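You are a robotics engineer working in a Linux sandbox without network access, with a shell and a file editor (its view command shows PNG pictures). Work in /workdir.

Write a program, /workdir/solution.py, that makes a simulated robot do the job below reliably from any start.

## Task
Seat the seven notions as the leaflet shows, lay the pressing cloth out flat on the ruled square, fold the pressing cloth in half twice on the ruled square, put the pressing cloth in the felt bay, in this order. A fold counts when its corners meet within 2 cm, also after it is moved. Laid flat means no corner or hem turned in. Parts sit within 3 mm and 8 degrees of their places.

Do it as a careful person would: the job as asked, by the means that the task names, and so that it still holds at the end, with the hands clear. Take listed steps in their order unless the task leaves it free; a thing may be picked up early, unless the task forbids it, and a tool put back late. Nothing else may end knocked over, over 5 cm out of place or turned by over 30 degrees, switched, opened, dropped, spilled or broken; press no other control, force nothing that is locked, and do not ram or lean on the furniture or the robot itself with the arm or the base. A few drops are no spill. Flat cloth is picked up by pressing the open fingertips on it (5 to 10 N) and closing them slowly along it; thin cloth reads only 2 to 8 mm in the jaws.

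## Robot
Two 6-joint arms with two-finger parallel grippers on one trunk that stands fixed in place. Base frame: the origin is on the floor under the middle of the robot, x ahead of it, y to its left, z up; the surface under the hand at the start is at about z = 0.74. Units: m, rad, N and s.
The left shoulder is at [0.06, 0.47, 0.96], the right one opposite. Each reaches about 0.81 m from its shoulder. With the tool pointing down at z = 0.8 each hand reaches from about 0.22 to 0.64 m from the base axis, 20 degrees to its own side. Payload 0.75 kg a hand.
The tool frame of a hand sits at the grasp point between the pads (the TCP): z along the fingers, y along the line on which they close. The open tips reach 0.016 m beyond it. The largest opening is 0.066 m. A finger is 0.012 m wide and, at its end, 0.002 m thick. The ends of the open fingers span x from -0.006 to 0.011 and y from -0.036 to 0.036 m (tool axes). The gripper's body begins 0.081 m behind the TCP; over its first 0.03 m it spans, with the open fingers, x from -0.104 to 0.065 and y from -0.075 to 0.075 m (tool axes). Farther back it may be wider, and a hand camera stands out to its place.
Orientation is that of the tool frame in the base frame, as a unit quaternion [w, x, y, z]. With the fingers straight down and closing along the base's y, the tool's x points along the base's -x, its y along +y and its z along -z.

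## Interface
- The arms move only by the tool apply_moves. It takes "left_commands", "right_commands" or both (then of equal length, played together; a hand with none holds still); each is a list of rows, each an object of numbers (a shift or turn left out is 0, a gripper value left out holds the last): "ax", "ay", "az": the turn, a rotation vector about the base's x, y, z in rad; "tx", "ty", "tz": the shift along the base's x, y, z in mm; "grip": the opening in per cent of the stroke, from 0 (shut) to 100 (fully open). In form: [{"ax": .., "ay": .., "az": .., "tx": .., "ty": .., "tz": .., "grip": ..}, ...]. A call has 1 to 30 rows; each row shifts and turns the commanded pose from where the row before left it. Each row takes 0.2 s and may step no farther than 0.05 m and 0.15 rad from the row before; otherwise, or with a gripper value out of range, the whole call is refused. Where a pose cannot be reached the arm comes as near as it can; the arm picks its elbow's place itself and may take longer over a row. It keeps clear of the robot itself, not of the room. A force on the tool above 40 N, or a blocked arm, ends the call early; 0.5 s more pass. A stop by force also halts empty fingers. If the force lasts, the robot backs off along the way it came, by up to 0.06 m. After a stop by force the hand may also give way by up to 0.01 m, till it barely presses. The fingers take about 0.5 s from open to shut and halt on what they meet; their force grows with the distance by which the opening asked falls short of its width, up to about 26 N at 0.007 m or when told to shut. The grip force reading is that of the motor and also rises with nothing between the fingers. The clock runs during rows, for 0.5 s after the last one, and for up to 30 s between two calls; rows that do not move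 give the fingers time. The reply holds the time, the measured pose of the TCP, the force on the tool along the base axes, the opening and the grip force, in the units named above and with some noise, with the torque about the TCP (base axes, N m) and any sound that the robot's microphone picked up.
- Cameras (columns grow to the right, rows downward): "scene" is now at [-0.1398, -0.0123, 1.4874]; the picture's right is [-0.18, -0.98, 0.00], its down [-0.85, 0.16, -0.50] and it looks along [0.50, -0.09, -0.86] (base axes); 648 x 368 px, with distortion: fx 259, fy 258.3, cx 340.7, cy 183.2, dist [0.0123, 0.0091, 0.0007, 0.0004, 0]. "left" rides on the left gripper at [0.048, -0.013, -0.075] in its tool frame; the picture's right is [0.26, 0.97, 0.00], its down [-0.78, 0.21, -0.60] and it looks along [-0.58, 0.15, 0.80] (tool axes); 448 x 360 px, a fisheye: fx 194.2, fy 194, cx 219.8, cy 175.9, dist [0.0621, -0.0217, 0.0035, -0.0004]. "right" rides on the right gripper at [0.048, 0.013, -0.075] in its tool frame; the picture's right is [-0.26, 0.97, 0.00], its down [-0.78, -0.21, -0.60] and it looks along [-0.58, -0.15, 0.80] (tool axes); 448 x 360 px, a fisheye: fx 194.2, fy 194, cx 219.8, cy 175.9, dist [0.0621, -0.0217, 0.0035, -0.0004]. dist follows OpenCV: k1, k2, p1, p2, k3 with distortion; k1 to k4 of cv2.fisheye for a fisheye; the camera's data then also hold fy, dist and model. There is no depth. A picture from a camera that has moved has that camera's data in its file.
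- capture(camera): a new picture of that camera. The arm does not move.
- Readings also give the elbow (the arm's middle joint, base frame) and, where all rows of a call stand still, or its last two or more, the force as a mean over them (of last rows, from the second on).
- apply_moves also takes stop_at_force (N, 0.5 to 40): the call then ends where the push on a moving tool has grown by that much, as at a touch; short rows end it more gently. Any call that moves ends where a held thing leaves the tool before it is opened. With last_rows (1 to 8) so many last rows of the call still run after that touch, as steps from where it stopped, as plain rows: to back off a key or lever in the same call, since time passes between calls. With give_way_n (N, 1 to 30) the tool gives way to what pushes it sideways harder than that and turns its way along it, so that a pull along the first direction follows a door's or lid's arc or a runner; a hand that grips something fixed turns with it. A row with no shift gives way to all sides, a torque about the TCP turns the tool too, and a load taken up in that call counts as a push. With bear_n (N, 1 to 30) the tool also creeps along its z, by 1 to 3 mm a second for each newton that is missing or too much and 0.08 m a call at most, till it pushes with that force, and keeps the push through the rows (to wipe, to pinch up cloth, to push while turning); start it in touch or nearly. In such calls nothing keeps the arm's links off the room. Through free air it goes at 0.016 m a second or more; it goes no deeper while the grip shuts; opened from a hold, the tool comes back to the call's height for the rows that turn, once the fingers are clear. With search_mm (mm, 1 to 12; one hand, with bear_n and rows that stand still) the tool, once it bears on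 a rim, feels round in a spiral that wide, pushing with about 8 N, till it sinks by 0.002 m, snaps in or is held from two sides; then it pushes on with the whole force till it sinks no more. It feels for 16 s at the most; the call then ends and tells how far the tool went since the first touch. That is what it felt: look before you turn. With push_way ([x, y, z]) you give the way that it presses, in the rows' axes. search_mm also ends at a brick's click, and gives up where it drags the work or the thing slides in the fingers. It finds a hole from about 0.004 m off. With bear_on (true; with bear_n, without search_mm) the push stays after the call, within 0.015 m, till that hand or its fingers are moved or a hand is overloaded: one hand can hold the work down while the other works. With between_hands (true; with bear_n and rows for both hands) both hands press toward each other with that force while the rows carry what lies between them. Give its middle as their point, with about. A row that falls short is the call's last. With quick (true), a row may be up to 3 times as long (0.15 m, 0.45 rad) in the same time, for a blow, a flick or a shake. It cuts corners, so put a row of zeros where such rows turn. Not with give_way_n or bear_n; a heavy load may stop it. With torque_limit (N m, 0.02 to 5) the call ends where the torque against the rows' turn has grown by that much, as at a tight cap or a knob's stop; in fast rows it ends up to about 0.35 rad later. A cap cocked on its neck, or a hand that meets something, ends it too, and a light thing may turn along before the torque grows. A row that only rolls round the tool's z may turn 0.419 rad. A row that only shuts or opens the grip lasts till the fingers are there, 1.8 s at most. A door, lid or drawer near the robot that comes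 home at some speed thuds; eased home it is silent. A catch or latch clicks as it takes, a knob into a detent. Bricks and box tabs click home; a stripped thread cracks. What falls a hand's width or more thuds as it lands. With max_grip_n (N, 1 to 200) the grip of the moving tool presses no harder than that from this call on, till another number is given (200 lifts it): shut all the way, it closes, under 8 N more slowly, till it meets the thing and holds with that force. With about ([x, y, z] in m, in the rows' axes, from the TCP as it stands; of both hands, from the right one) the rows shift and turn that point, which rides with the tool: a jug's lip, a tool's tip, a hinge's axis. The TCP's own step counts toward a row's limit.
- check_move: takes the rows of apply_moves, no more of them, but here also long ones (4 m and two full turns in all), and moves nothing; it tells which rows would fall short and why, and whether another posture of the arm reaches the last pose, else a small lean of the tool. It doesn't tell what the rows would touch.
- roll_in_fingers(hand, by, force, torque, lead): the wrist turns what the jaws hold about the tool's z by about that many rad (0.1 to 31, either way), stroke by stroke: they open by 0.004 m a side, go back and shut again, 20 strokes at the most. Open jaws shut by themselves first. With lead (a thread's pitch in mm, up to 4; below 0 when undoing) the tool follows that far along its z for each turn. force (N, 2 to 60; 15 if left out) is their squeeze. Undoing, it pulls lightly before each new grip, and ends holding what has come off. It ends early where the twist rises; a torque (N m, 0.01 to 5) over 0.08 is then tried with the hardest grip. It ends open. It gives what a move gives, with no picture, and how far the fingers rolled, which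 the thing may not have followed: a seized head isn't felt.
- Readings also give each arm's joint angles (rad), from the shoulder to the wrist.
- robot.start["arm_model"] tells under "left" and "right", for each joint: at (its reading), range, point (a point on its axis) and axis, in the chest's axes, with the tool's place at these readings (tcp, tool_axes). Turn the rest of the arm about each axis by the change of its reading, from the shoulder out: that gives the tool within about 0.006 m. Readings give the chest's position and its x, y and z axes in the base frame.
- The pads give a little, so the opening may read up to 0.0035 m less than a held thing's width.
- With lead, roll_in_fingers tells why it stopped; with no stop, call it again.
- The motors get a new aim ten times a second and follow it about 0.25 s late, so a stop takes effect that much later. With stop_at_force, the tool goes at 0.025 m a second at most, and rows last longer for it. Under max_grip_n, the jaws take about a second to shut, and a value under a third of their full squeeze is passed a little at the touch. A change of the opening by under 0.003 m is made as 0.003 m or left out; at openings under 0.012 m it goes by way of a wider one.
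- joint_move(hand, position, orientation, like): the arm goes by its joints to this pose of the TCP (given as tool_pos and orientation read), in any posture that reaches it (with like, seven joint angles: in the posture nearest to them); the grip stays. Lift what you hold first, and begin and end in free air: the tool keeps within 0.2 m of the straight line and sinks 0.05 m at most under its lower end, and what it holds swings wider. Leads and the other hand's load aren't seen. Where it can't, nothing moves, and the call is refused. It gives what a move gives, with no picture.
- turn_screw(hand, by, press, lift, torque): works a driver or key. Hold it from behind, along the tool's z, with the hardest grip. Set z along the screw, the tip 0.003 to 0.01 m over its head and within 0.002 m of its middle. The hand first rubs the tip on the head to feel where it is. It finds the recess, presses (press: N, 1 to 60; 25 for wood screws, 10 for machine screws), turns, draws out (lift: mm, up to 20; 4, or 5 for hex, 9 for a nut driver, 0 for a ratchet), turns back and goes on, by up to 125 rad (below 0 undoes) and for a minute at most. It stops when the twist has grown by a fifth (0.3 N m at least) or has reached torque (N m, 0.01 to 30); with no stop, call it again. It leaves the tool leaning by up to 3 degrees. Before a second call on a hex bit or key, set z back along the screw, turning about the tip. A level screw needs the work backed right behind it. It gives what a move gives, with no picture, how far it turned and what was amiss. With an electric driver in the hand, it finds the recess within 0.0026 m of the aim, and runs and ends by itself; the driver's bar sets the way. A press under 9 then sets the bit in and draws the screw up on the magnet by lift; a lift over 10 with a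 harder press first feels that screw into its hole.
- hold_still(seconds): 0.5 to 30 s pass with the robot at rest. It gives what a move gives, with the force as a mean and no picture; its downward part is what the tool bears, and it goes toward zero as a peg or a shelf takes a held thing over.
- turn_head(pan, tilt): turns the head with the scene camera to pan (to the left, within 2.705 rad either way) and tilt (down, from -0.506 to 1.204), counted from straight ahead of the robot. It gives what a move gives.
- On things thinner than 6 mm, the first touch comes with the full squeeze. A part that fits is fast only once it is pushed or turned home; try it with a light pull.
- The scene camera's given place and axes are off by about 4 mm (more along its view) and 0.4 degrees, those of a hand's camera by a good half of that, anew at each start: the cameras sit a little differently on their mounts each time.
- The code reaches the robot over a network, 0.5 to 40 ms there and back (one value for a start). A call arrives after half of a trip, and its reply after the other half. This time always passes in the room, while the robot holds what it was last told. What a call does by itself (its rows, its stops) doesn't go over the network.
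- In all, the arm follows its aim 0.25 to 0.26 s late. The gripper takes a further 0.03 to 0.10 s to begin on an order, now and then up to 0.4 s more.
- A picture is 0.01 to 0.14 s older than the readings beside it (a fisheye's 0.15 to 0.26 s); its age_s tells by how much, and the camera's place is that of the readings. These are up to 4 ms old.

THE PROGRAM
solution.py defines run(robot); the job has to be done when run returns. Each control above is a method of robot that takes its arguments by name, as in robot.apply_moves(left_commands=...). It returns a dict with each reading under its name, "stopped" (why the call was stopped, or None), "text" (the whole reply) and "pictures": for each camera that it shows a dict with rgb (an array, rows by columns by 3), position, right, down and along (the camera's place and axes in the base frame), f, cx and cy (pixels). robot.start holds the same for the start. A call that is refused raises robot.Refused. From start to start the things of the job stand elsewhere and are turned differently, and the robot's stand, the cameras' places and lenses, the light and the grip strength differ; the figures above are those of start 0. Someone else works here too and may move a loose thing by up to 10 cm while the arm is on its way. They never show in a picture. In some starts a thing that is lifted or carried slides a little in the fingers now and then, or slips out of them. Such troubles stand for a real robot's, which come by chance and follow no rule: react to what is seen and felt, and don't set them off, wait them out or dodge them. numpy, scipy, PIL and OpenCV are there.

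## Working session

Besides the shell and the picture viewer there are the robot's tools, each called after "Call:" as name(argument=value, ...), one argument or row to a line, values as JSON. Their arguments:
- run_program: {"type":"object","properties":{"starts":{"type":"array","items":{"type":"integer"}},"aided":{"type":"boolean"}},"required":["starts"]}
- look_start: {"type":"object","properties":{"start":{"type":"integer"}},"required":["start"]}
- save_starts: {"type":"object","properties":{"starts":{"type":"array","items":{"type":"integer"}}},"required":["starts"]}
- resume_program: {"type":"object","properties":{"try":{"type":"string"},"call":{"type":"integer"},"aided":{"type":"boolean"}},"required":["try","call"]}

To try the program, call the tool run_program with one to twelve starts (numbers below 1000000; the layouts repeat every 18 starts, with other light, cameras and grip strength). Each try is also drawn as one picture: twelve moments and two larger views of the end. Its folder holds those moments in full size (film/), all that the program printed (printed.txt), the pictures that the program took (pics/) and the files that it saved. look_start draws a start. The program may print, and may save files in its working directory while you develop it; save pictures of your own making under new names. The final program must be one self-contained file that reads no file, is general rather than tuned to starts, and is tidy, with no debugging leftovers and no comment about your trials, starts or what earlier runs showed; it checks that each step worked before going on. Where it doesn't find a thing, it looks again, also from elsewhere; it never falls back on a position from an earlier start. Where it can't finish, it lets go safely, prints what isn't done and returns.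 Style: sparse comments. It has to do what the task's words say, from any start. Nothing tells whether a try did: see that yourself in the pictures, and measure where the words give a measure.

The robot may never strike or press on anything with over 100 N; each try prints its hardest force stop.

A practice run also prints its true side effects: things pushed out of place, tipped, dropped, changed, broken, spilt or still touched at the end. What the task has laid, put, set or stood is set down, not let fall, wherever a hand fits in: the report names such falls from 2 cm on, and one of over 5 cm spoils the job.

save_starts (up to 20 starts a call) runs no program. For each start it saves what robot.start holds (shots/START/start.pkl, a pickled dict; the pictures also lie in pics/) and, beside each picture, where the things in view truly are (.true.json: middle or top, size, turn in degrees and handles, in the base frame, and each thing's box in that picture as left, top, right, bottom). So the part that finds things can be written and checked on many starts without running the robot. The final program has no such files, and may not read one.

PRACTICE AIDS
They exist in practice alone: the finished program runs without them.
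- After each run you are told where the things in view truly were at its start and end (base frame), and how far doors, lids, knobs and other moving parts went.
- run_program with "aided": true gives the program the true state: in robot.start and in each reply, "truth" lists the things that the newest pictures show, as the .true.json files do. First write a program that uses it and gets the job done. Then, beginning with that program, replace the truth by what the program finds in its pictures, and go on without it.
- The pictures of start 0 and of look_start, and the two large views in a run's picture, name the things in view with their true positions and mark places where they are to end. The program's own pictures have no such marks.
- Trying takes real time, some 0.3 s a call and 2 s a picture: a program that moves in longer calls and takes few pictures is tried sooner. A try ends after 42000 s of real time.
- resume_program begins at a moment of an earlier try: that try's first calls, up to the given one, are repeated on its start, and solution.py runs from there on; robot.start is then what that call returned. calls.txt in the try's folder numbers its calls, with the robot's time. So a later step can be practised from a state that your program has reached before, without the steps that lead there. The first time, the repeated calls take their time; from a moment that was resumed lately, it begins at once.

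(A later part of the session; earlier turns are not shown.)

```bash
cd /workdir && cat src/b_robot.py src/c_mat.py
```

```text
JOINTS = [0, 1, 3, 4, 5, 6]
PLAY = np.array([5.0, 10.0, 9.0, 1.0, 2.0, 2.0]) * 1e-3
STIFFNESS = np.array([60.0, 220.0, 250.0, 25.0, 25.0, 10.0])
# Joint zeros, sag of shoulder and elbow, tool offset, base offset and base yaw.
ARM_SPREAD = np.r_[np.radians([1.5, 1, 1, 4, 3, 3]), 0.01, 0.02, [0.001] * 3, [0.006] * 3, 0.006, 0.006, 0.002, 0.006]
DRAG = 0.45
PAD = np.array([0.003, 0.0, 0.0])
TIP = 0.016
OPENING = 0.066
REACH = 0.575
FINGER_OUTLINE = np.array([[-0.0115, 0.0356, -0.0141], [-0.0009, 0.0326, 0.0153],
                           [0.0089, 0.0329, 0.016], [0.0119, 0.0438, -0.0027]])
BODY = np.array([[[-0.04, -0.075, -0.12], [0.04, 0.075, -0.081]], [[-0.04, -0.04, -0.23], [0.062, 0.04, -0.065]],
                 [[-0.107, -0.035, -0.18], [0, 0.035, -0.095]]])
PLATFORM = Solid(flat_pose(0, 0, 0), [-0.5, -0.8, -0.2], [0.172, 0.8, 0.095])


def hand_points(width):
    """Points on the fingers and on the gripper's body, in the frame of the pads."""
    back, across, outer, side = lattice(np.r_[0:0.04:0.004, 0.04:0.1:0.01], [0, 0.5, 1], [0, 0.5, 1], [-1, 1]).T
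    fingers = np.c_[(0.006 + 0.15 * back) * across - (0.004 + 0.36 * back) * (1 - across),
                    side * (width / 2 + outer * np.minimum(0.002 + 0.48 * back, 0.042)), TIP - back]
    return np.concatenate([fingers] + [lattice(*(np.linspace(a, b, n) for a, b, n in zip(*box, (7, 7, 3)))) for box in BODY])


def hand_solids(pose):
    return [Solid(pose, *box) for box in BODY]


def clearance(pose, width, solids):
    points = pose(hand_points(width))
    return min(solid.gap(points) for solid in solids)


def tool_axes(yaw, lean=(0.0, 0.0)):
    """Fingers down with the camera looking toward yaw, then leaning so that they point along lean."""
    return turn([lean[1], -lean[0], 0.0]) @ turn(UP * yaw) @ DOWN


def yaw_and_lean(R):
    angle = np.arccos(np.clip(-R[2, 2], -1, 1))
    lean = unit(R[:2, 2]) * angle
    return bearing(-(turn([-lean[1], lean[0], 0.0]) @ R)[:, 0]), lean


class Arm:
    """An arm whose true pose is learnt from its camera; poses are those of the middle of its pads."""

    def __init__(self, name, start):
        model, chest = start["arm_model"][name], np.array(start["chest position"])
        self.name, self.side = name, 1 if name == "left" else -1
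        self.zero = np.array(model["at"])[JOINTS]
        self.limits = np.array(model["range"])[JOINTS]
        self.pivots = np.array(model["point"])[JOINTS] + chest
        self.axes = unit(np.array(model["axis"])[JOINTS])
        u, _, v = np.linalg.svd(np.array(model["tool_axes"]).T)
        self.rest = Pose(np.array(model["tcp"]) + chest, u @ v)
        self.shoulder = self.pivots[1]
        self.errors, self.doubt = np.zeros(len(ARM_SPREAD)), np.diag(ARM_SPREAD ** 2)
        self.mount_error = np.zeros(3)
        self.slack, self.strain = np.zeros(6), np.zeros(6)
        self.read(start)

    def read(self, reply):
        w, x, y, z = reply[self.name + "_orientation"]
        self.reading = Pose(reply[self.name + "_tool_pos"], Rotation.from_quat([x, y, z, w]).as_matrix())
        angles = np.array(reply[self.name + "_joint angles"])[JOINTS]
        self.q = self.solve(self.reading, angles, lambda q: self.nominal(q)[0])
        self.pose = self.true(self.q)
        self.width = reply[self.name + "_grip_width"]
        self.force = np.array(reply[self.name + "_force"])

    def nominal(self, q):
        R, t, axes, pivots = np.eye(3), np.zeros(3), [], []
        for axis, pivot, angle in zip(self.axes, self.pivots, q - self.zero):
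            axes.append(R @ axis)
            pivots.append(R @ pivot + t)
            R = R @ turn(axis * angle)
            t = pivots[-1] - R @ pivot
        pose = Pose(t, R) * self.rest
        return pose, np.vstack([np.cross(axes, pose.p - np.array(pivots)).T, np.array(axes).T])

    def true(self, q, errors=None):
        e = self.errors if errors is None else errors
        bent = q + e[:6]
        bent[1:3] += e[6:8] * self.nominal(q)[1][2, 1:3]
        return Pose(e[14:17], turn(UP * e[17])) * self.nominal(bent)[0] * Pose(e[8:11] + PAD, turn(e[11:14]))

    def solve(self, goal, q, forward=None):
        forward = forward or self.true
        for _ in range(12):
            miss = forward(q).twist_to(goal)
            if length(miss) < 2e-5:
                break
            J = self.nominal(q)[1]
            q = q + np.clip(np.linalg.solve(J.T @ J + 1e-5 * np.eye(6), J.T @ miss), -0.4, 0.4)
        return q

    def learn(self, twist, info):
        slope = np.stack([self.pose.twist_to(self.true(self.q, self.errors + 1e-5 * e)) / 1e-5
                          for e in np.eye(len(self.errors))], 1)
        info = info @ np.linalg.inv(np.eye(6) + np.diag([0.0005 ** 2] * 3 + [0.002 ** 2] * 3) @ info)
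        self.doubt = np.linalg.inv(np.linalg.inv(self.doubt) + slope.T @ info @ slope)
        self.errors = self.errors + self.doubt @ slope.T @ info @ twist
        self.doubt += np.diag((ARM_SPREAD / 50) ** 2)
        self.pose = self.true(self.q)

    def outward(self, p):
        return bearing(np.asarray(p)[:2] - self.shoulder[:2])

    def lean_to_reach(self, p, limit=REACH):
        """The least outward lean with which the pads get to p."""
        way = heading(self.outward(p))
        for angle in np.radians(np.arange(0, 90, 1.0)):
            if length(p - 0.2 * (way * np.sin(angle) - UP * np.cos(angle)) - self.shoulder) < limit:
                break
        return way[:2] * angle

    def over(self, p, yaw=None):
        p = np.array(p, float)
        return Pose(p, tool_axes(self.outward(p) if yaw is None else yaw, self.lean_to_reach(p)))

    def reaches(self, pose, limit=REACH + 0.008):
        return length(pose([0, 0, -0.2]) - self.shoulder) < limit

    def between(self, a, b, part):
        (yaw_a, lean_a), (yaw_b, lean_b) = yaw_and_lean(a.R), yaw_and_lean(b.R)
        yaw_a, yaw_b = (self.outward(p) + wrap(yaw - self.outward(p)) for p, yaw in ((a.p, yaw_a), (b.p, yaw_b)))
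        return Pose(a.p + (b.p - a.p) * part, tool_axes(yaw_a + (yaw_b - yaw_a) * part, lean_a + (lean_b - lean_a) * part))

    def rows(self, poses, loads):
        """Rows through these poses that press down with these loads and allow for friction in the joints and below."""
        rows, q, slack = [], self.q, self.slack
        last = self.nominal(q + slack + self.strain)[0]
        for pose, load in zip(poses, loads):
            ahead = self.solve(pose, q)
            slack = np.clip(slack + np.clip(8 * (ahead - q), -1.2 * PLAY, 1.2 * PLAY), -PLAY, PLAY)
            J = self.nominal(ahead)[1][:3]
            way = J @ (ahead - q) * [1, 1, 0]
            self.strain = load * (DRAG * way / max(length(way), 0.002) - UP) @ J / STIFFNESS
            q, command = ahead, self.nominal(ahead + slack + self.strain)[0]
            step = last.twist_to(command)
            step /= max(1, length(step[:3]) / 0.049, length(step[3:]) / 0.148)
            last = last.nudged(step)
            rows.append(dict(zip(("tx", "ty", "tz", "ax", "ay", "az"), map(float, step * [1e3, 1e3, 1e3, 1, 1, 1]))))
        return rows, q + slack


class Rig:
    def __init__(self, robot):
        self.robot = robot
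        self.left, self.right = self.arms = [Arm(name, robot.start) for name in ("left", "right")]
        self.scene_fix = Pose(np.zeros(3), np.eye(3))
        self.gains = {camera: np.ones(3) for camera in ("scene", "left", "right")}
        self.mat = None
        self.fixtures = []
        self.cloth_y = 0.0

    def take(self, reply):
        for arm in self.arms:
            arm.read(reply)
            if reply["stopped"]:
                arm.slack, arm.strain = np.zeros(6), np.zeros(6)
        self.reply = reply
        return not reply["stopped"] and "out of reach" not in reply["text"]

    def play(self, paths, grips=None, loads=0.0, **options):
        """Runs one pose a row for each arm; False if the call stopped or fell short."""
        count = len(next(iter(paths.values())))
        for first in range(0, count, 30):
            commands, aims = {}, {}
            for arm, poses in paths.items():
                rows, aims[arm] = arm.rows(poses[first:first + 30], np.broadcast_to(loads, count)[first:])
                if grips and arm in grips:
                    for row, width in zip(rows, np.broadcast_to(grips[arm], count)[first:]):
                        row["grip"] = float(np.clip(100 * width / OPENING, 0, 100))
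                commands[arm.name + "_commands"] = rows
            done = self.take(self.robot.apply_moves(**commands, **options))
            for arm, aim in aims.items():
                arm.slack, arm.strain = np.clip(aim - arm.q, -PLAY, PLAY) * done, arm.strain * done
            if not done:
                return False
        return True

    def move(self, routes, step=0.03, grips=None, **options):
        """Takes the arms together along lists of waypoints, easing in and out."""
        routes = {arm: [arm.pose] + (route if isinstance(route, list) else [route]) for arm, route in routes.items()}
        legs = []
        for i in range(len(next(iter(routes.values()))) - 1):
            size = 1e-4
            for arm, route in routes.items():
                swing = 4 * length(route[i].twist_to(arm.between(route[i], route[i + 1], 0.25))[3:])
                size = max(size, length(route[i + 1].p - route[i].p) / step, swing / min(0.11, 8 * step))
            legs.append(size)
        marks = np.r_[0, np.cumsum(legs)]
        speeds = np.ones(int(np.ceil(marks[-1])))
        if marks[-1] * step > 0.012 and step > 0.006:
            speeds = np.r_[0.4, speeds, 0.5, 0.2, 0.05]
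        places = np.interp(np.cumsum(speeds) / speeds.sum() * marks[-1], marks, np.arange(len(marks)))
        paths = {arm: [arm.between(route[i], route[i + 1], t - i) for t in places for i in [min(int(t), len(legs) - 1)]]
                 for arm, route in routes.items()}
        return self.play(paths, grips, **options)

    def settle(self, goals, within=0.001, tries=8):
        for _ in range(tries):
            misses = {arm: arm.pose.twist_to(goal) for arm, goal in goals.items()}
            off = {arm: goals[arm] for arm, miss in misses.items() if length(miss[:3]) > within or length(miss[3:]) > 0.015}
            if not off:
                return True
            if not self.move(off, step=0.01):
                return False
        return False

    def go(self, arm, route, step=0.03, width=None, within=0.004):
        route = route if isinstance(route, list) else [route]
        done = self.move({arm: route}, step, None if width is None else {arm: width})
        if done:
            self.settle({arm: route[-1]}, within)
        return done

    def grip(self, widths, rows=1, **options):
        """Takes the fingers to these openings, evenly over the rows."""
        commands = {arm.name + "_commands": [{"grip": float(np.clip(100 * w / OPENING, 0, 100))}
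                                             for w in np.linspace(arm.width, width, rows + 1)[1:]]
                    for arm, width in widths.items()}
        return self.take(self.robot.apply_moves(**commands, **options))

    def let_go(self, arms, width, rows=3):
        for _ in range(3):
            self.grip({arm: width for arm in arms}, rows)
            if all(arm.width > width - 0.004 for arm in arms):
                return

    def pause(self, seconds=0.5):
        self.take(self.robot.hold_still(seconds=seconds))

    def look(self, arm):
        self.pause()
        view = View(self.robot.capture(camera=arm.name)["pictures"][arm.name], self.gains[arm.name])
        view.mount = (arm.reading.inverse() * view.pose).shifted(-PAD - arm.mount_error)
        return view.placed(arm.pose * view.mount)

    def scene(self):
        view = View(self.robot.capture(camera="scene")["pictures"]["scene"], self.gains["scene"])
        return view.placed(self.scene_fix * view.pose)

    def park(self, *arms):
        routes = {}
        for arm in arms:
            rest = arm.over([0.33, arm.side * 0.5, 1.02], 0.0)
            if length(rest.p - arm.pose.p) > 0.03:
                routes[arm] = [arm.pose.shifted(UP * np.clip(0.9 - arm.pose.p[2], 0, 0.2)), rest]
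        if routes:
            self.move(routes, step=0.035)


def fingers_offset(view):
    """How far the open fingers lie from where the camera's given mount puts them."""
    curves = []
    for side in (1, -1):
        corners = FINGER_OUTLINE * [1, side, 1] - PAD
        for a, b, count in zip(corners, corners[1:], (14, 6, 14)):
            ends = [a + (b - a) * 0.15, b - (b - a) * 0.15]
            curves.append(segment(*ends[::-side], count))
    points, along = joined(curves)
    view, grey = view.placed(view.mount), view.rgb.mean(-1) / 255
    fit = Fit(lambda x: (view.project(points + x), view.project(points + x + 1e-4 * along)),
              lambda uv: rise(sample(grey, uv)), [0.003] * 3, [12, 8, 4, 2], least=0.08)
    return fit.x if fit.good.mean() > 0.7 else None
MAT = np.array([0.36, 0.38])
MAT_COLOUR = np.array([0.81, 1.0, 0.89])
MAT_LINES = joined([segment(*(np.array([[t, -0.5, 0], [t, 0.5, 0]])[:, order] * np.r_[MAT, 1]), 32)
                    for t in np.arange(-3, 4) / 8 for order in ([0, 1, 2], [1, 0, 2])])


def ruled_lines(rgb, size=7):
    """Where a picture is green, and how strongly pale lines stand out on that green."""
    smooth = blur(rgb, 0.8)
    ground = cv2.morphologyEx(smooth, cv2.MORPH_OPEN, np.ones((size, size), np.uint8))
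    r, g, b = np.moveaxis(ground, -1, 0)
    green = ((g > 1.02 * r) & (g > 1.02 * b) & (2 * g > 1.1 * (r + b)) & (g > 60) & (r > 0.55 * g)).astype(np.float32)
    return green, (smooth[..., 0] - r) / (g + 20) * cv2.erode(green, np.ones((3, 3), np.uint8))


def along_ridges(ridges):
    return lambda uv: ndimage.gaussian_filter1d(sample(ridges, uv), 1.5, axis=1)


def find_mat(view):
    green, ridges = ruled_lines(view.rgb, 5)
    plan = Plan((0.0, 0.95), (-0.7, 0.5), 0.004)
    seen = plan.draw(view, green)
    lines = blur(np.clip(plan.draw(view, ridges) / 0.05, 0, 1), 1.0)
    stencil = Plan((-0.26, 0.261), (-0.26, 0.261), 0.004)
    best = (0, None)
    for yaw in np.radians(np.arange(-30, 31, 2)):
        local = flat_pose(0, 0, yaw).local(stencil.points)[..., :2] / MAT
        edge = np.abs(local).max(-1)
        area = np.where(edge < 0.5, 1, -1.0 * (edge < 0.55)).astype(np.float32)
        ruled = ((np.abs(wrap(local, 1 / 8)).min(-1) < 0.01) & (edge < 0.48)).astype(np.float32)
        rating = cv2.filter2D(seen, -1, area, borderType=0) + cv2.filter2D(lines, -1, ruled, borderType=0)
        _, top, _, place = cv2.minMaxLoc(rating)
        if top > best[0]:
            best = (top, np.r_[plan.point(place)[:2], yaw])
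    if best[0] < 3000:
        return None
    points, along = MAT_LINES

    def curves(x):
        mat = flat_pose(*(best[1] + x))
        return view.project(mat(points)), view.project(mat(points + 1e-4 * along))

    fit = Fit(curves, along_ridges(ridges), [0.01, 0.01, 0.05], [4, 3, 2], least=0.015)
    return flat_pose(*(best[1] + fit.x)) if np.isfinite(fit.miss).sum() > 120 else None


def fit_on_mat(view, mat, pivot, spread, spans, start=None):
    """The twist about the pivot that brings a view's camera into line with the mat's ruling."""
    points, along = mat(MAT_LINES[0]), MAT_LINES[1] @ mat.R.T
    hold = Pose(pivot, np.eye(3))
    mount = hold.inverse() * view.pose

    def curves(x):
        moved = view.placed(hold.nudged(x) * mount)
        return moved.project(points), moved.project(points + 1e-4 * along)

    if not hasattr(view, "ridges"):
        view.green, view.ridges = ruled_lines(view.rgb, 7 if view.fisheye else 5)
    fit = Fit(curves, along_ridges(view.ridges), spread, spans, start, least=0.03 if view.fisheye else 0.015)
    fit.view = view.placed(hold.nudged(fit.x) * mount)
    return fit


def first_fit_on_mat(view, mat, pivot):
    """As fit_on_mat, for an arm that may be several degrees off."""
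    view.green, view.ridges = ruled_lines(view.rgb)
    near = blur(np.clip(view.ridges / 0.1, 0, 1), 3)
    cells = (np.array(list(itertools.product(range(-5, 5), range(-5, 5)))) + 0.5) / 8
    centres, inside = mat(np.c_[cells * MAT, np.zeros(len(cells))]), np.abs(cells).max(1) < 0.5
    hold, points = Pose(pivot, np.eye(3)), mat(MAT_LINES[0])
    mount = hold.inverse() * view.pose

    def on_green(moved):
        return sample(view.green, moved.project(centres)) @ np.where(inside, 1, -1)

    def rating(x):
        moved = view.placed(hold.nudged(x) * mount)
        return sample(near, moved.project(points)).sum() + on_green(moved)

    shifts = [np.zeros(3)] + [0.012 * heading(a) for a in np.arange(4) * np.pi / 2]
    starts = [np.r_[shift, np.radians(angles)] for shift in shifts
              for angles in itertools.product(np.arange(-9, 10, 3), repeat=3)]
    fits = [fit_on_mat(view, mat, pivot, [0.015] * 3 + [0.1] * 3, [12, 8, 5, 3, 2], x)
            for x in sorted(starts, key=rating)[-8:]]
    return max(fits, key=lambda fit: fit.good.sum() + 5 * on_green(fit.view) - 4 * (length(fit.x[:3]) / 0.008) ** 2)


def look_on_mat(rig, arm):
    """A picture whose camera is placed by the mat's ruling, from which the arm learns too."""
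    view = rig.look(arm)
    fit = fit_on_mat(view, rig.mat, arm.pose.p, [0.004] * 3 + [0.02] * 3, [10, 6, 3, 2])
    fit.view.sure = fit.good.sum() > 70 and fit.good.sum() > 0.7 * np.isfinite(fit.miss).sum()
    if not fit.view.sure:
        view.sure = False
        return view
    arm.learn(fit.x, fit.info)
    return fit.view


def white_balance(view, mat):
    cells = (np.array(list(itertools.product(range(-4, 4), repeat=2))) + 0.5) / 8
    uv = view.project(mat(np.c_[cells * MAT, np.zeros(len(cells))]))
    colour = np.median(sample(view.rgb, uv)[sample(view.green, uv) > 0.9], 0)
    return MAT_COLOUR * colour[1] / colour


def calibrate_scene(rig):
    for pan, tilt in ((-0.1, 0.9), (-0.25, 1.0), (0.1, 1.0), (-0.1, 0.75)):
        rig.take(rig.robot.turn_head(pan=pan, tilt=tilt))
        rig.pause()
        view = rig.scene()
        rig.mat = find_mat(view)
        if rig.mat is not None:
            fit = fit_on_mat(view, rig.mat, view.pose.p, [0.005, 0.005, 0.008] + [0.007] * 3, [3, 2, 2])
            rig.scene_fix = fit.view.pose * view.pose.inverse()
            rig.gains["scene"] = white_balance(fit.view, rig.mat)
            return fit.view
    raise Failed("the ruled square was not found")


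def calibrate_arm(rig, arm):
    x, y = rig.mat.p[:2]
    near = np.clip(y + arm.side * 0.1, -0.3, 0.04) if arm.side < 0 else max(y + 0.12, 0.0)
    stations = [(x - 0.06, near, 0.97, -0.5), (x - 0.08, near - 0.03 * arm.side, 0.9, 0.0), (x, near, 0.9, -0.9)]
    known = 0
    for *p, swing in stations + [(a, b, c + 0.03, d + 0.3) for a, b, c, d in stations]:
        rig.go(arm, arm.over(p, arm.outward(p) - arm.side * swing), width=OPENING, within=0.02)
        if known:
            known += look_on_mat(rig, arm).sure
        else:
            view = rig.look(arm)
            offset = fingers_offset(view)
            if offset is None:
                continue
            view.mount = view.mount.shifted(-offset)
            fit = first_fit_on_mat(view.placed(arm.pose * view.mount), rig.mat, arm.pose.p)
            if fit.good.sum() > 150 and length(fit.x[:3]) < 0.028:
                arm.mount_error, known = offset, 1
                arm.learn(fit.x, fit.info)
                rig.gains[arm.name] = white_balance(fit.view, rig.mat)
        if known == 3:
            return
    raise Failed(f"the {arm.name} camera could not be matched to the ruled square")
```

```bash
cd /workdir && cat src/d_cloth_sight.py src/g_cloth.py
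```

```text
CLOTH = 0.3
CHECK = CLOTH / 8
BAND = 0.0165


def tints(rgb):
    """How green and how blue each pixel is, whatever its brightness."""
    r, g, b = np.moveaxis(rgb, -1, 0)
    level = (r + g + b) / 3 + 10
    return (g - (r + b) / 2) / level, (b - r) / level


def soft_step(x, width):
    return 0.5 + 0.5 * np.tanh(x / width)


def stripes(u, width):
    """1 on the gingham's blue bands; u runs from a hem that begins with a white one."""
    return soft_step(BAND / 2 - np.abs(wrap(u + BAND / 2, CHECK)), width)


def find_checks(view, mat):
    """Where the cloth's blue checks lie, on the ruled square or off it."""
    plan = Plan(mat.p[0] + np.array([-0.25, 0.3]), mat.p[1] + np.array([-0.5, 0.7]), 0.003, TABLE + 0.008)
    rgb = plan.draw(view, blur(view.rgb, 0.6))
    blue, level = tints(rgb)[1].astype(np.float32), rgb.mean(-1)
    blue = np.where(level > 0.4 * np.median(level), np.maximum(blue, 0), 0).astype(np.float32)
    checks = (cv2.morphologyEx(blue, cv2.MORPH_TOPHAT, disc(6)) > 0.17) & (blue > 0.22)
    checks &= cv2.dilate(level, disc(5)) > 1.1 * np.median(level)
    count, parts = cv2.connectedComponents(cv2.dilate(checks.astype(np.uint8), disc(6)))
    spots = cv2.connectedComponents(checks.astype(np.uint8))[1]
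    votes = [0] + [len(np.unique(spots[checks & (parts == i)])) for i in range(1, count)]
    return plan.points[checks & (parts == np.argmax(votes))] if max(votes) >= 6 else None


class Corner:
    """Where two hems meet; blue tells for each whether it begins with a blue band."""

    def __init__(self, p, hems, blue=(0, 0), misfit=0.0):
        self.p, self.hems, self.blue, self.misfit = p, hems, blue, misfit
        self.inward = unit(unit(hems).sum(0))
        self.tip = p

    @property
    def short(self):
        return (self.tip - self.p) @ self.inward

    def moved_to(self, tip):
        return self if tip is None else Corner(tip - 0.002 * self.inward, self.hems)

    def next_to(self, other):
        return (sum(self.blue) + sum(other.blue)) % 2 == 1


class ClothMap:
    """The cloth on the ruled square, seen from above."""

    def __init__(self, view, mat, cell=0.0015):
        self.view, self.mat = view, mat
        self.plan = plan = Plan(mat.p[0] + np.array([-0.24, 0.24]), mat.p[1] + np.array([-0.25, 0.25]), cell, TABLE + 0.001)
        rgb = plan.draw(view, blur(view.rgb, 0.5))
        green, blue = tints(rgb)
        level = rgb.mean(-1)
        self.on_mat = (np.abs(mat.local(plan.points)[..., :2]) < MAT / 2 - 0.003).all(-1)
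        bare = self.on_mat & (green > 0.11) & (level > 50)
        bright, tint = (np.median(level[bare]), np.median(green[bare])) if bare.sum() > 100 else (150, 0.16)
        self.seen = cv2.erode((level > 0.42 * bright).astype(np.uint8), disc(2)) > 0
        unruled = cv2.morphologyEx(np.where(self.seen, green, 0).astype(np.float32), cv2.MORPH_CLOSE, disc(2))
        self.cover = np.clip((0.75 - unruled / tint) / 0.55, 0, 1)
        self.blue = np.clip(blue * self.cover, -0.1, 1).astype(np.float32)
        checks = (self.blue > 0.25) & self.seen & (self.cover > 0.5)
        beyond = cv2.dilate(checks.astype(np.uint8), disc(int(0.02 / cell))) > 0
        mask = np.where(self.on_mat, self.cover > 0.5, beyond) & self.seen
        count, parts = cv2.connectedComponents(cv2.morphologyEx(mask.astype(np.uint8), cv2.MORPH_OPEN, disc(2)))
        votes = np.bincount(parts[checks & self.on_mat], minlength=count) * (np.arange(count) > 0)
        self.mask = ndimage.binary_fill_holes((votes > 0.15 * votes.max())[parts])
        self.area = self.mask.sum() * cell ** 2
        self.layers = np.dstack([self.cover, self.blue, self.seen, self.seen & self.on_mat]).astype(np.float32)
        rim = self.mask & ~ndimage.binary_erosion(self.mask)
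        self.rim = plan.points[rim & ndimage.binary_erosion(self.seen & self.on_mat, iterations=2)]
        self.enclosed = len(self.rim) / max(rim.sum(), 1)

    def sheet(self):
        """The four corners of spread or folded cloth: near left, near right, far right, far left."""
        if self.area < 0.012:
            return None
        box = cv2.boxPoints(cv2.minAreaRect((1e3 * self.plan.points[self.mask][:, :2]).astype(np.float32))) / 1e3
        box = np.c_[box, np.full(4, self.plan.z)]
        box = box[np.argsort([(bearing(self.mat.R.T @ (p - box.mean(0))) - np.pi / 2) % (2 * np.pi) for p in box])]
        guesses = [Corner(p, unit([box[(i + 1) % 4] - p, box[i - 1] - p]), misfit=np.inf) for i, p in enumerate(box)]
        return [self.square_corner(guess) or guess for guess in guesses]

    def square_corner(self, guess, start=0.035):
        """Where the hems near a guessed corner would meet, and the tip that the cloth has there."""
        p, hems = guess.p, unit(guess.hems)
        for band in (0.04, 0.02, 0.012):
            along = np.linalg.solve(hems[:, :2].T, (self.rim - p)[:, :2].T)
            lines = []
            for u, v in (along, along[::-1]):
                near = (u > start) & (u < start + 0.08) & (np.abs(v) < band) & (v < u - 0.01)
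                if near.sum() < 8 or np.ptp(u[near]) < 0.02:
                    return None
                slope = np.cov(u[near], v[near])[0, 1] / (np.var(u[near]) + 0.007 ** 2)
                lines.append((slope, v[near].mean() - slope * u[near].mean()))
            (a, b), (c, d) = lines
            p = p + np.linalg.solve([[1, -c], [-a, 1]], [d, b]) @ hems
            hems = unit(np.array([[1, a], [c, 1]]) @ hems)
        corner = Corner(p, hems)
        corner.tip = self.tip(corner, 0.07)
        return None if corner.tip is None else corner

    def tip(self, corner, within):
        """The outline's outermost point near a corner."""
        near = self.rim[length(self.rim - corner.p) < within]
        depth = near @ corner.inward
        return near[depth < depth.min() + 0.002].mean(0) if len(near) > 5 else None

    def corners(self, near=None, within=np.inf):
        found = []
        reach = int(0.02 / self.plan.cell)
        for outline in cv2.findContours(self.mask.astype(np.uint8), cv2.RETR_EXTERNAL, cv2.CHAIN_APPROX_NONE)[0]:
            points = self.plan.point(outline[:, 0])
            a, b = unit(np.roll(points, reach, 0) - points), unit(np.roll(points, -reach, 0) - points)
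            sharp = ndimage.gaussian_filter1d((a * b).sum(1), 2, mode="wrap")
            inside = sample(self.mask.astype(np.float32), self.plan.index(points + 0.008 * unit(a + b))) > 0.5
            for i in np.flatnonzero((sharp == ndimage.maximum_filter1d(sharp, reach, mode="wrap")) & (sharp > -0.55) & inside):
                if near is None or length(points[i] - near) < within:
                    found.append(self.match(points[i], unit(a[i] + b[i])))
        return sorted((c for c in found if c.misfit < 1.5), key=lambda c: c.misfit)

    def match(self, p, inward):
        """Fits the gingham's corner patterns to the outline's point p and keeps the best."""
        u, v = np.meshgrid(*[np.arange(-0.009, 0.056, 0.003)] * 2)
        weight = np.exp(-(np.maximum(u, 0) ** 2 + np.maximum(v, 0) ** 2) / (2 * 0.035 ** 2))
        soft = np.clip(1.0 * length(p - self.view.pose.p) / self.view.focal[0], 0.002, 0.004)
        wedge = soft_step(u, soft) * soft_step(v, soft)
        inner = weight * soft_step(u - 0.002, 0.001) * soft_step(v - 0.002, 0.001)
        angles = bearing(inward) + np.array([np.pi / 4, -np.pi / 4])

        def frame(x):
            return p - 0.002 * inward + np.r_[x[:2] * 0.005, 0], heading(angles + 0.15 * x[2:4]) * (1 + 0.07 * x[4:, None])

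        def misses(x, pattern):
            origin, hems = frame(x)
            cover, blue, seen, known = np.moveaxis(sample(self.layers, self.plan.index(
                origin + u[..., None] * hems[0] + v[..., None] * hems[1])), -1, 0)
            w = inner * seen + 1e-6
            blue, pattern = (z - np.average(z, weights=w) for z in (blue, pattern))
            blue, pattern = (z / np.sqrt((w * z * z).sum() + 1e-4) for z in (blue, pattern))
            outline = np.where(known > 0.5, cover - wedge, 0.25) * np.sqrt(weight / weight.sum()) * 5
            return np.r_[outline.ravel(), (1.3 * np.sqrt(w) * (blue - pattern)).ravel(), 0.1 * x]

        best = None
        for blue in itertools.product((0, 1), repeat=2):
            a, b = (stripes(z - BAND * k, soft) for z, k in zip((u, v), blue))
            x, cost = descend(lambda x: misses(x, a * b + 0.2 * (a + b)), np.zeros(6))
            if best is None or cost < best.misfit:
                best = Corner(*frame(x), blue, cost)
        return best
INSET = 0.022
HALF_HOLD = 0.125


def surroundings(rig):
    leaflet = rig.mat * Pose([MAT[0] / 2, 0, 0], turn([0, 0.35, 0]))
    return [PLATFORM, Solid(leaflet, [0, -0.24, 0], [0.05, 0.26, 0.29])] + rig.fixtures


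def touching(p, yaw, lean):
    """The pose in which both fingertips touch the level of p, on either side of it."""
    R = tool_axes(yaw, lean * heading(yaw)[:2])
    return Pose(p - R @ [0.001, 0, TIP] + UP * 0.005 * abs(np.sin(lean)), R)


def pinch_pose(arm, p, ridge, width, solids, stray=0.45):
    """The easiest pose that pinches up a ridge through p, with its cost; None if there is none."""
    ridge = arm.outward(p) + wrap(ridge - arm.outward(p), np.pi)
    options = sorted(((lean ** 2 + 3 * off ** 2 + 0.1 * (ridge + off - arm.outward(p)) ** 2, ridge + off, lean)
                      for off in np.linspace(-stray, stray, 7) for lean in np.radians(np.arange(-19, 39, 3.8))))
    for cost, yaw, lean in options:
        pose = touching(p, yaw, lean)
        if arm.reaches(pose) and clearance(pose, width, solids) > 0.005:
            pose.cost = cost
            return pose
    return None


def corner_pose(arm, corner, solids):
    return pinch_pose(arm, at_height(corner.p + INSET * corner.inward, TABLE), bearing(corner.inward), 0.05, solids)


def holds_cloth(arm):
    return 0.0007 < arm.width < 0.012


def press(rig, poses, widths):
    above = {arm: pose.shifted(UP * 0.008) for arm, pose in poses.items()}
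    rig.move({arm: [pose.shifted(UP * 0.03), pose] for arm, pose in above.items()}, 0.02, widths)
    rig.settle(above, 0.0015, 4)
    return rig.play({arm: [pose.shifted(UP * z) for z in (0.005, 0.002, 0, 0, 0)] for arm, pose in poses.items()},
                    loads=np.array([0, 0, 0, 3.5, 6.5]))


def shut_slowly(rig, *arms):
    if not rig.grip(dict.fromkeys(arms, 0.0), 8):
        rig.grip(dict.fromkeys(arms, 0.0), 4)


def pinch(rig, poses, width, by=0.02):
    press(rig, poses, dict.fromkeys(poses, width))
    shut_slowly(rig, *poses)
    rig.move({arm: arm.pose.shifted(UP * by) for arm in poses}, 0.008)
    return all(holds_cloth(arm) for arm in poses)


def survey(rig):
    rig.park(*rig.arms)
    rig.pause()
    return ClothMap(rig.scene(), rig.mat)


def hover(rig, poses, width=OPENING):
    """Takes the hands to where their cameras have these poses' fingertips in clear view."""
    routes = {}
    for arm, pose in poses.items():
        spot = pose.shifted(UP * 0.075)
        routes[arm] = [arm.pose.shifted(UP * np.clip(0.86 - arm.pose.p[2], 0, 0.2)), spot.shifted(UP * 0.05), spot]
    rig.move(routes, 0.035, dict.fromkeys(poses, width))


def corner_near(rig, arm, p, within=0.03):
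    corners = ClothMap(look_on_mat(rig, arm), rig.mat, 0.001).corners(p, within)
    return corners[0] if corners else None


def fingertip(arm, p, yaw=None):
    """The pose in which the shut fingers end at p."""
    lean = arm.lean_to_reach(p + UP * TIP) - np.clip((0.26 - p[0]) / 0.04, 0, 1) * np.array([0.25, 0])
    R = tool_axes(arm.outward(p) if yaw is None else yaw, lean)
    return Pose(p - R @ [0.001, 0, TIP] + UP * 0.005 * np.sin(length(lean)), R)


def can_touch(arm, p):
    return length(arm.lean_to_reach(p + UP * TIP)) < 0.6 and p[0] > 0.21


def put_finger(rig, arm, p, load=6.0):
    pose = fingertip(arm, p)
    rig.go(arm, [arm.pose.shifted(UP * np.clip(0.84 - arm.pose.p[2], 0, 0.2)), pose.shifted(UP * 0.08),
                 pose.shifted(UP * 0.03)], width=0.0, within=0.003)
    return rig.play({arm: [pose.shifted(UP * z) for z in (0.022, 0.012, 0.005, 0.001, 0, 0)]},
                    loads=np.array([0, 0, 0, 0, 0.5, 1]) * load)


def stroke(rig, arm, route, load=6.0, step=0.012):
    points = np.concatenate([np.linspace(a, b, int(length(b - a) / step) + 2)[1:] for a, b in zip(route, route[1:])])
    poses = [fingertip(arm, p) for p in itertools.takewhile(lambda p: can_touch(arm, p), points)]
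    return bool(poses) and rig.play({arm: poses}, loads=load)


def lift(rig, *arms, by=0.05):
    rig.move({arm: arm.pose.shifted(UP * by) for arm in arms}, 0.02)


def slide(rig, route):
    """Draws the cloth along under a fingertip, with the arm that gets farthest and pulls rather than pushes."""
    def ease(arm):
        points = np.linspace(route[0], route[-1], 12)
        reached = len(list(itertools.takewhile(lambda p: can_touch(arm, p), points)))
        return reached - length(arm.lean_to_reach(route[-1] + UP * TIP))

    arm = max(rig.arms, key=ease)
    if can_touch(arm, route[0]):
        rig.park(*(other for other in rig.arms if other is not arm))
        if put_finger(rig, arm, route[0]):
            stroke(rig, arm, route)
        lift(rig, arm)


def shift_cloth(rig, local, shift):
    """Slides the cloth, known by points on it in the mat's frame, by its leading side."""
    across = np.abs((local - local.mean(0)) @ [shift[1], -shift[0]]) / length(shift)
    depth = local @ unit(shift)
    lane = across < max(0.03, across.min() + 0.01)
    start = local[lane & (depth > depth[lane].max() - 0.025)].mean(0) - 0.008 * unit(shift)
    end = np.clip(start + shift, [-0.17, 2 * rig.cloth_y - 0.17], [0.16, 0.2])
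    gate = [[0.09, 0.15]] if start[1] > 0.22 else []
    slide(rig, [rig.mat([x, y, 0]) for x, y in [start] + gate + [end]])


def bring_onto_mat(rig, middle, within):
    for _ in range(8):
        cloth = survey(rig)
        checks = find_checks(cloth.view, rig.mat)
        if checks is not None:
            local = rig.mat.local(checks)[:, :2]
            shift = np.add(middle, [0, rig.cloth_y]) - (local.min(0) + local.max(0)) / 2
            if length(shift) < within:
                return cloth
            shift_cloth(rig, local, shift * (1 + 0.015 / length(shift)))
    raise Failed("the cloth could not be brought onto the ruled square")


def held_at(rig, x, z, inward, half=HALF_HOLD):
    """Both hands with a hem, x ahead of the middle of the ruled square and z above it.

    inward is the angle from the x axis at which the diagonals run into the cloth from the held corners.
    """
    poses = {}
    for arm in rig.arms:
        p = rig.mat([x, rig.cloth_y + arm.side * half, z])
        lean = arm.lean_to_reach(p + UP * 0.01, REACH + 0.005)
        lean = lean if length(lean) > 0.25 else 0.25 * heading(arm.outward(p))[:2]
        yaw = arm.outward(p) + np.clip(wrap(arm.twist - arm.side * inward - arm.outward(p)), -1.6, 1.6)
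        R = tool_axes(yaw, lean)
        poses[arm] = Pose(p - R @ [0, 0, TIP - 0.004], R)
    return poses


def carry_hem(rig, stations, step=0.018):
    stations = [held_at(rig, *station) for station in stations]
    return rig.move({arm: [station[arm] for station in stations] for arm in rig.arms}, step)


def choose_pair(rig, corners):
    """Two neighbouring corners for the left and right hand, and the shift that brings both within reach."""
    solids, options = surroundings(rig), []
    shifts = sorted(lattice(*[np.arange(-0.09, 0.091, 0.03)] * 2, [0]), key=length)
    for pair in itertools.permutations(corners[:4], 2):
        a, b = pair
        if length(a.p - b.p) > CLOTH + 0.015 or a.p[1] < b.p[1] - 0.04:
            continue
        for shift in shifts:
            moved = [Corner(corner.p + shift, corner.hems) for corner in pair]
            if length(shift) and any((np.abs(rig.mat.local(c.p)[:2]) > MAT / 2 - 0.02).any() for c in moved):
                continue
            poses = [corner_pose(arm, corner, solids) for arm, corner in zip(rig.arms, moved)]
            if None not in poses:
                cost = a.misfit + b.misfit + poses[0].cost + poses[1].cost + 0.7 * (not a.next_to(b)) + 6 * length(shift)
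                options.append((cost, a, b, shift))
                break
    return min(options, key=lambda option: option[0])[1:] if options else None


def take_corner(rig, arm, corner, solids):
    for _ in range(4):
        pose = corner_pose(arm, corner, solids) or arm.over(at_height(corner.p, TABLE + TIP))
        hover(rig, {arm: pose})
        seen = corner_near(rig, arm, corner.p, 0.09)
        if seen is None:
            return False
        moved, corner = length(seen.p - corner.p), seen
        pose = corner_pose(arm, corner, solids)
        if moved > 0.035:
            continue
        if pose is None:
            return False
        if pinch(rig, {arm: pose}, 0.05):
            arm.twist = yaw_and_lean(pose.R)[0] - bearing(corner.inward)
            return True
    return False


def take_two_corners(rig, a, b):
    """Takes the corners one after the other; the first is lifted aside to make room for the other hand."""
    orders = []
    for (first, own), (second, other) in itertools.permutations(zip(rig.arms, (a, b))):
        aside = other.p + 0.235 * unit(unit(own.p - other.p) + [0, 1.2 * first.side, 0])
        if length(a.p - b.p) > 0.235 and a.p[1] - b.p[1] > 0.19:
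            aside = own.p
        orders.append((length(aside - rig.mat.p), first, own, aside, second, other))
    _, first, own, aside, second, other = min(orders, key=lambda order: order[0])
    if not take_corner(rig, first, own, surroundings(rig)):
        return False
    if aside is not own.p:
        yaw = yaw_and_lean(first.pose.R)[0]
        rig.move({first: [first.over(p + UP * 0.06, yaw) for p in (own.p, aside)]}, 0.015)
    return take_corner(rig, second, other, surroundings(rig) + hand_solids(first.pose)) and holds_cloth(first)


def lay_out(rig, way):
    inward = np.pi / 2 + way * np.pi / 4
    x = np.clip(rig.mat.local((rig.left.pose.p + rig.right.pose.p) / 2)[0], -0.1, 0.05)
    if not carry_hem(rig, [(x, 0.12, inward, 0.12), (x, 0.31, inward), (-way * 0.19, 0.30, inward)]):
        return False
    rig.pause(1.0)
    path = [(-0.19, 0.27), (-0.1, 0.225), (0.0, 0.14), (0.1, 0.03), (0.135, 0.01)]
    return carry_hem(rig, [(way * x, z, inward) for x, z in path], 0.014)


def draw_along(rig, paths):
    """Presses shut fingertips on the cloth and takes it along these paths."""
    starts = {arm: path[0] for arm, path in paths.items()}
    hover(rig, starts, 0.0)
    done = press(rig, starts, dict.fromkeys(starts, 0.0)) and rig.play(paths, loads=6.0)
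    lift(rig, *paths)
    return done


def cloth_place(rig):
    """Where the spread cloth is to lie: on the ruled square, with its corners in reach."""
    return rig.mat * flat_pose(max(0.412 - rig.mat.p[0], -0.012), rig.cloth_y, 0, 0)


def square_up(rig, corners):
    """Draws the spread cloth to its place by the two corners that lead."""
    place = cloth_place(rig)
    shifts = place(CLOTH / 2 * np.array([[-1, 1, 0], [-1, -1, 0], [1, -1, 0], [1, 1, 0]])) - [c.p for c in corners]
    shifts[:, 1:] = shifts[:, 1].mean(), 0
    paths = {}
    for arm, near, far in zip(rig.arms, (0, 1), (3, 2)):
        lead = far if shifts[near, 0] > 0 else near
        spot, shift = corners[lead].p + 0.05 * corners[lead].inward, shifts[near] * 1.1
        paths[arm] = [fingertip(arm, spot + shift * t) for t in np.linspace(0, 1, 8)]
    return draw_along(rig, paths)
```

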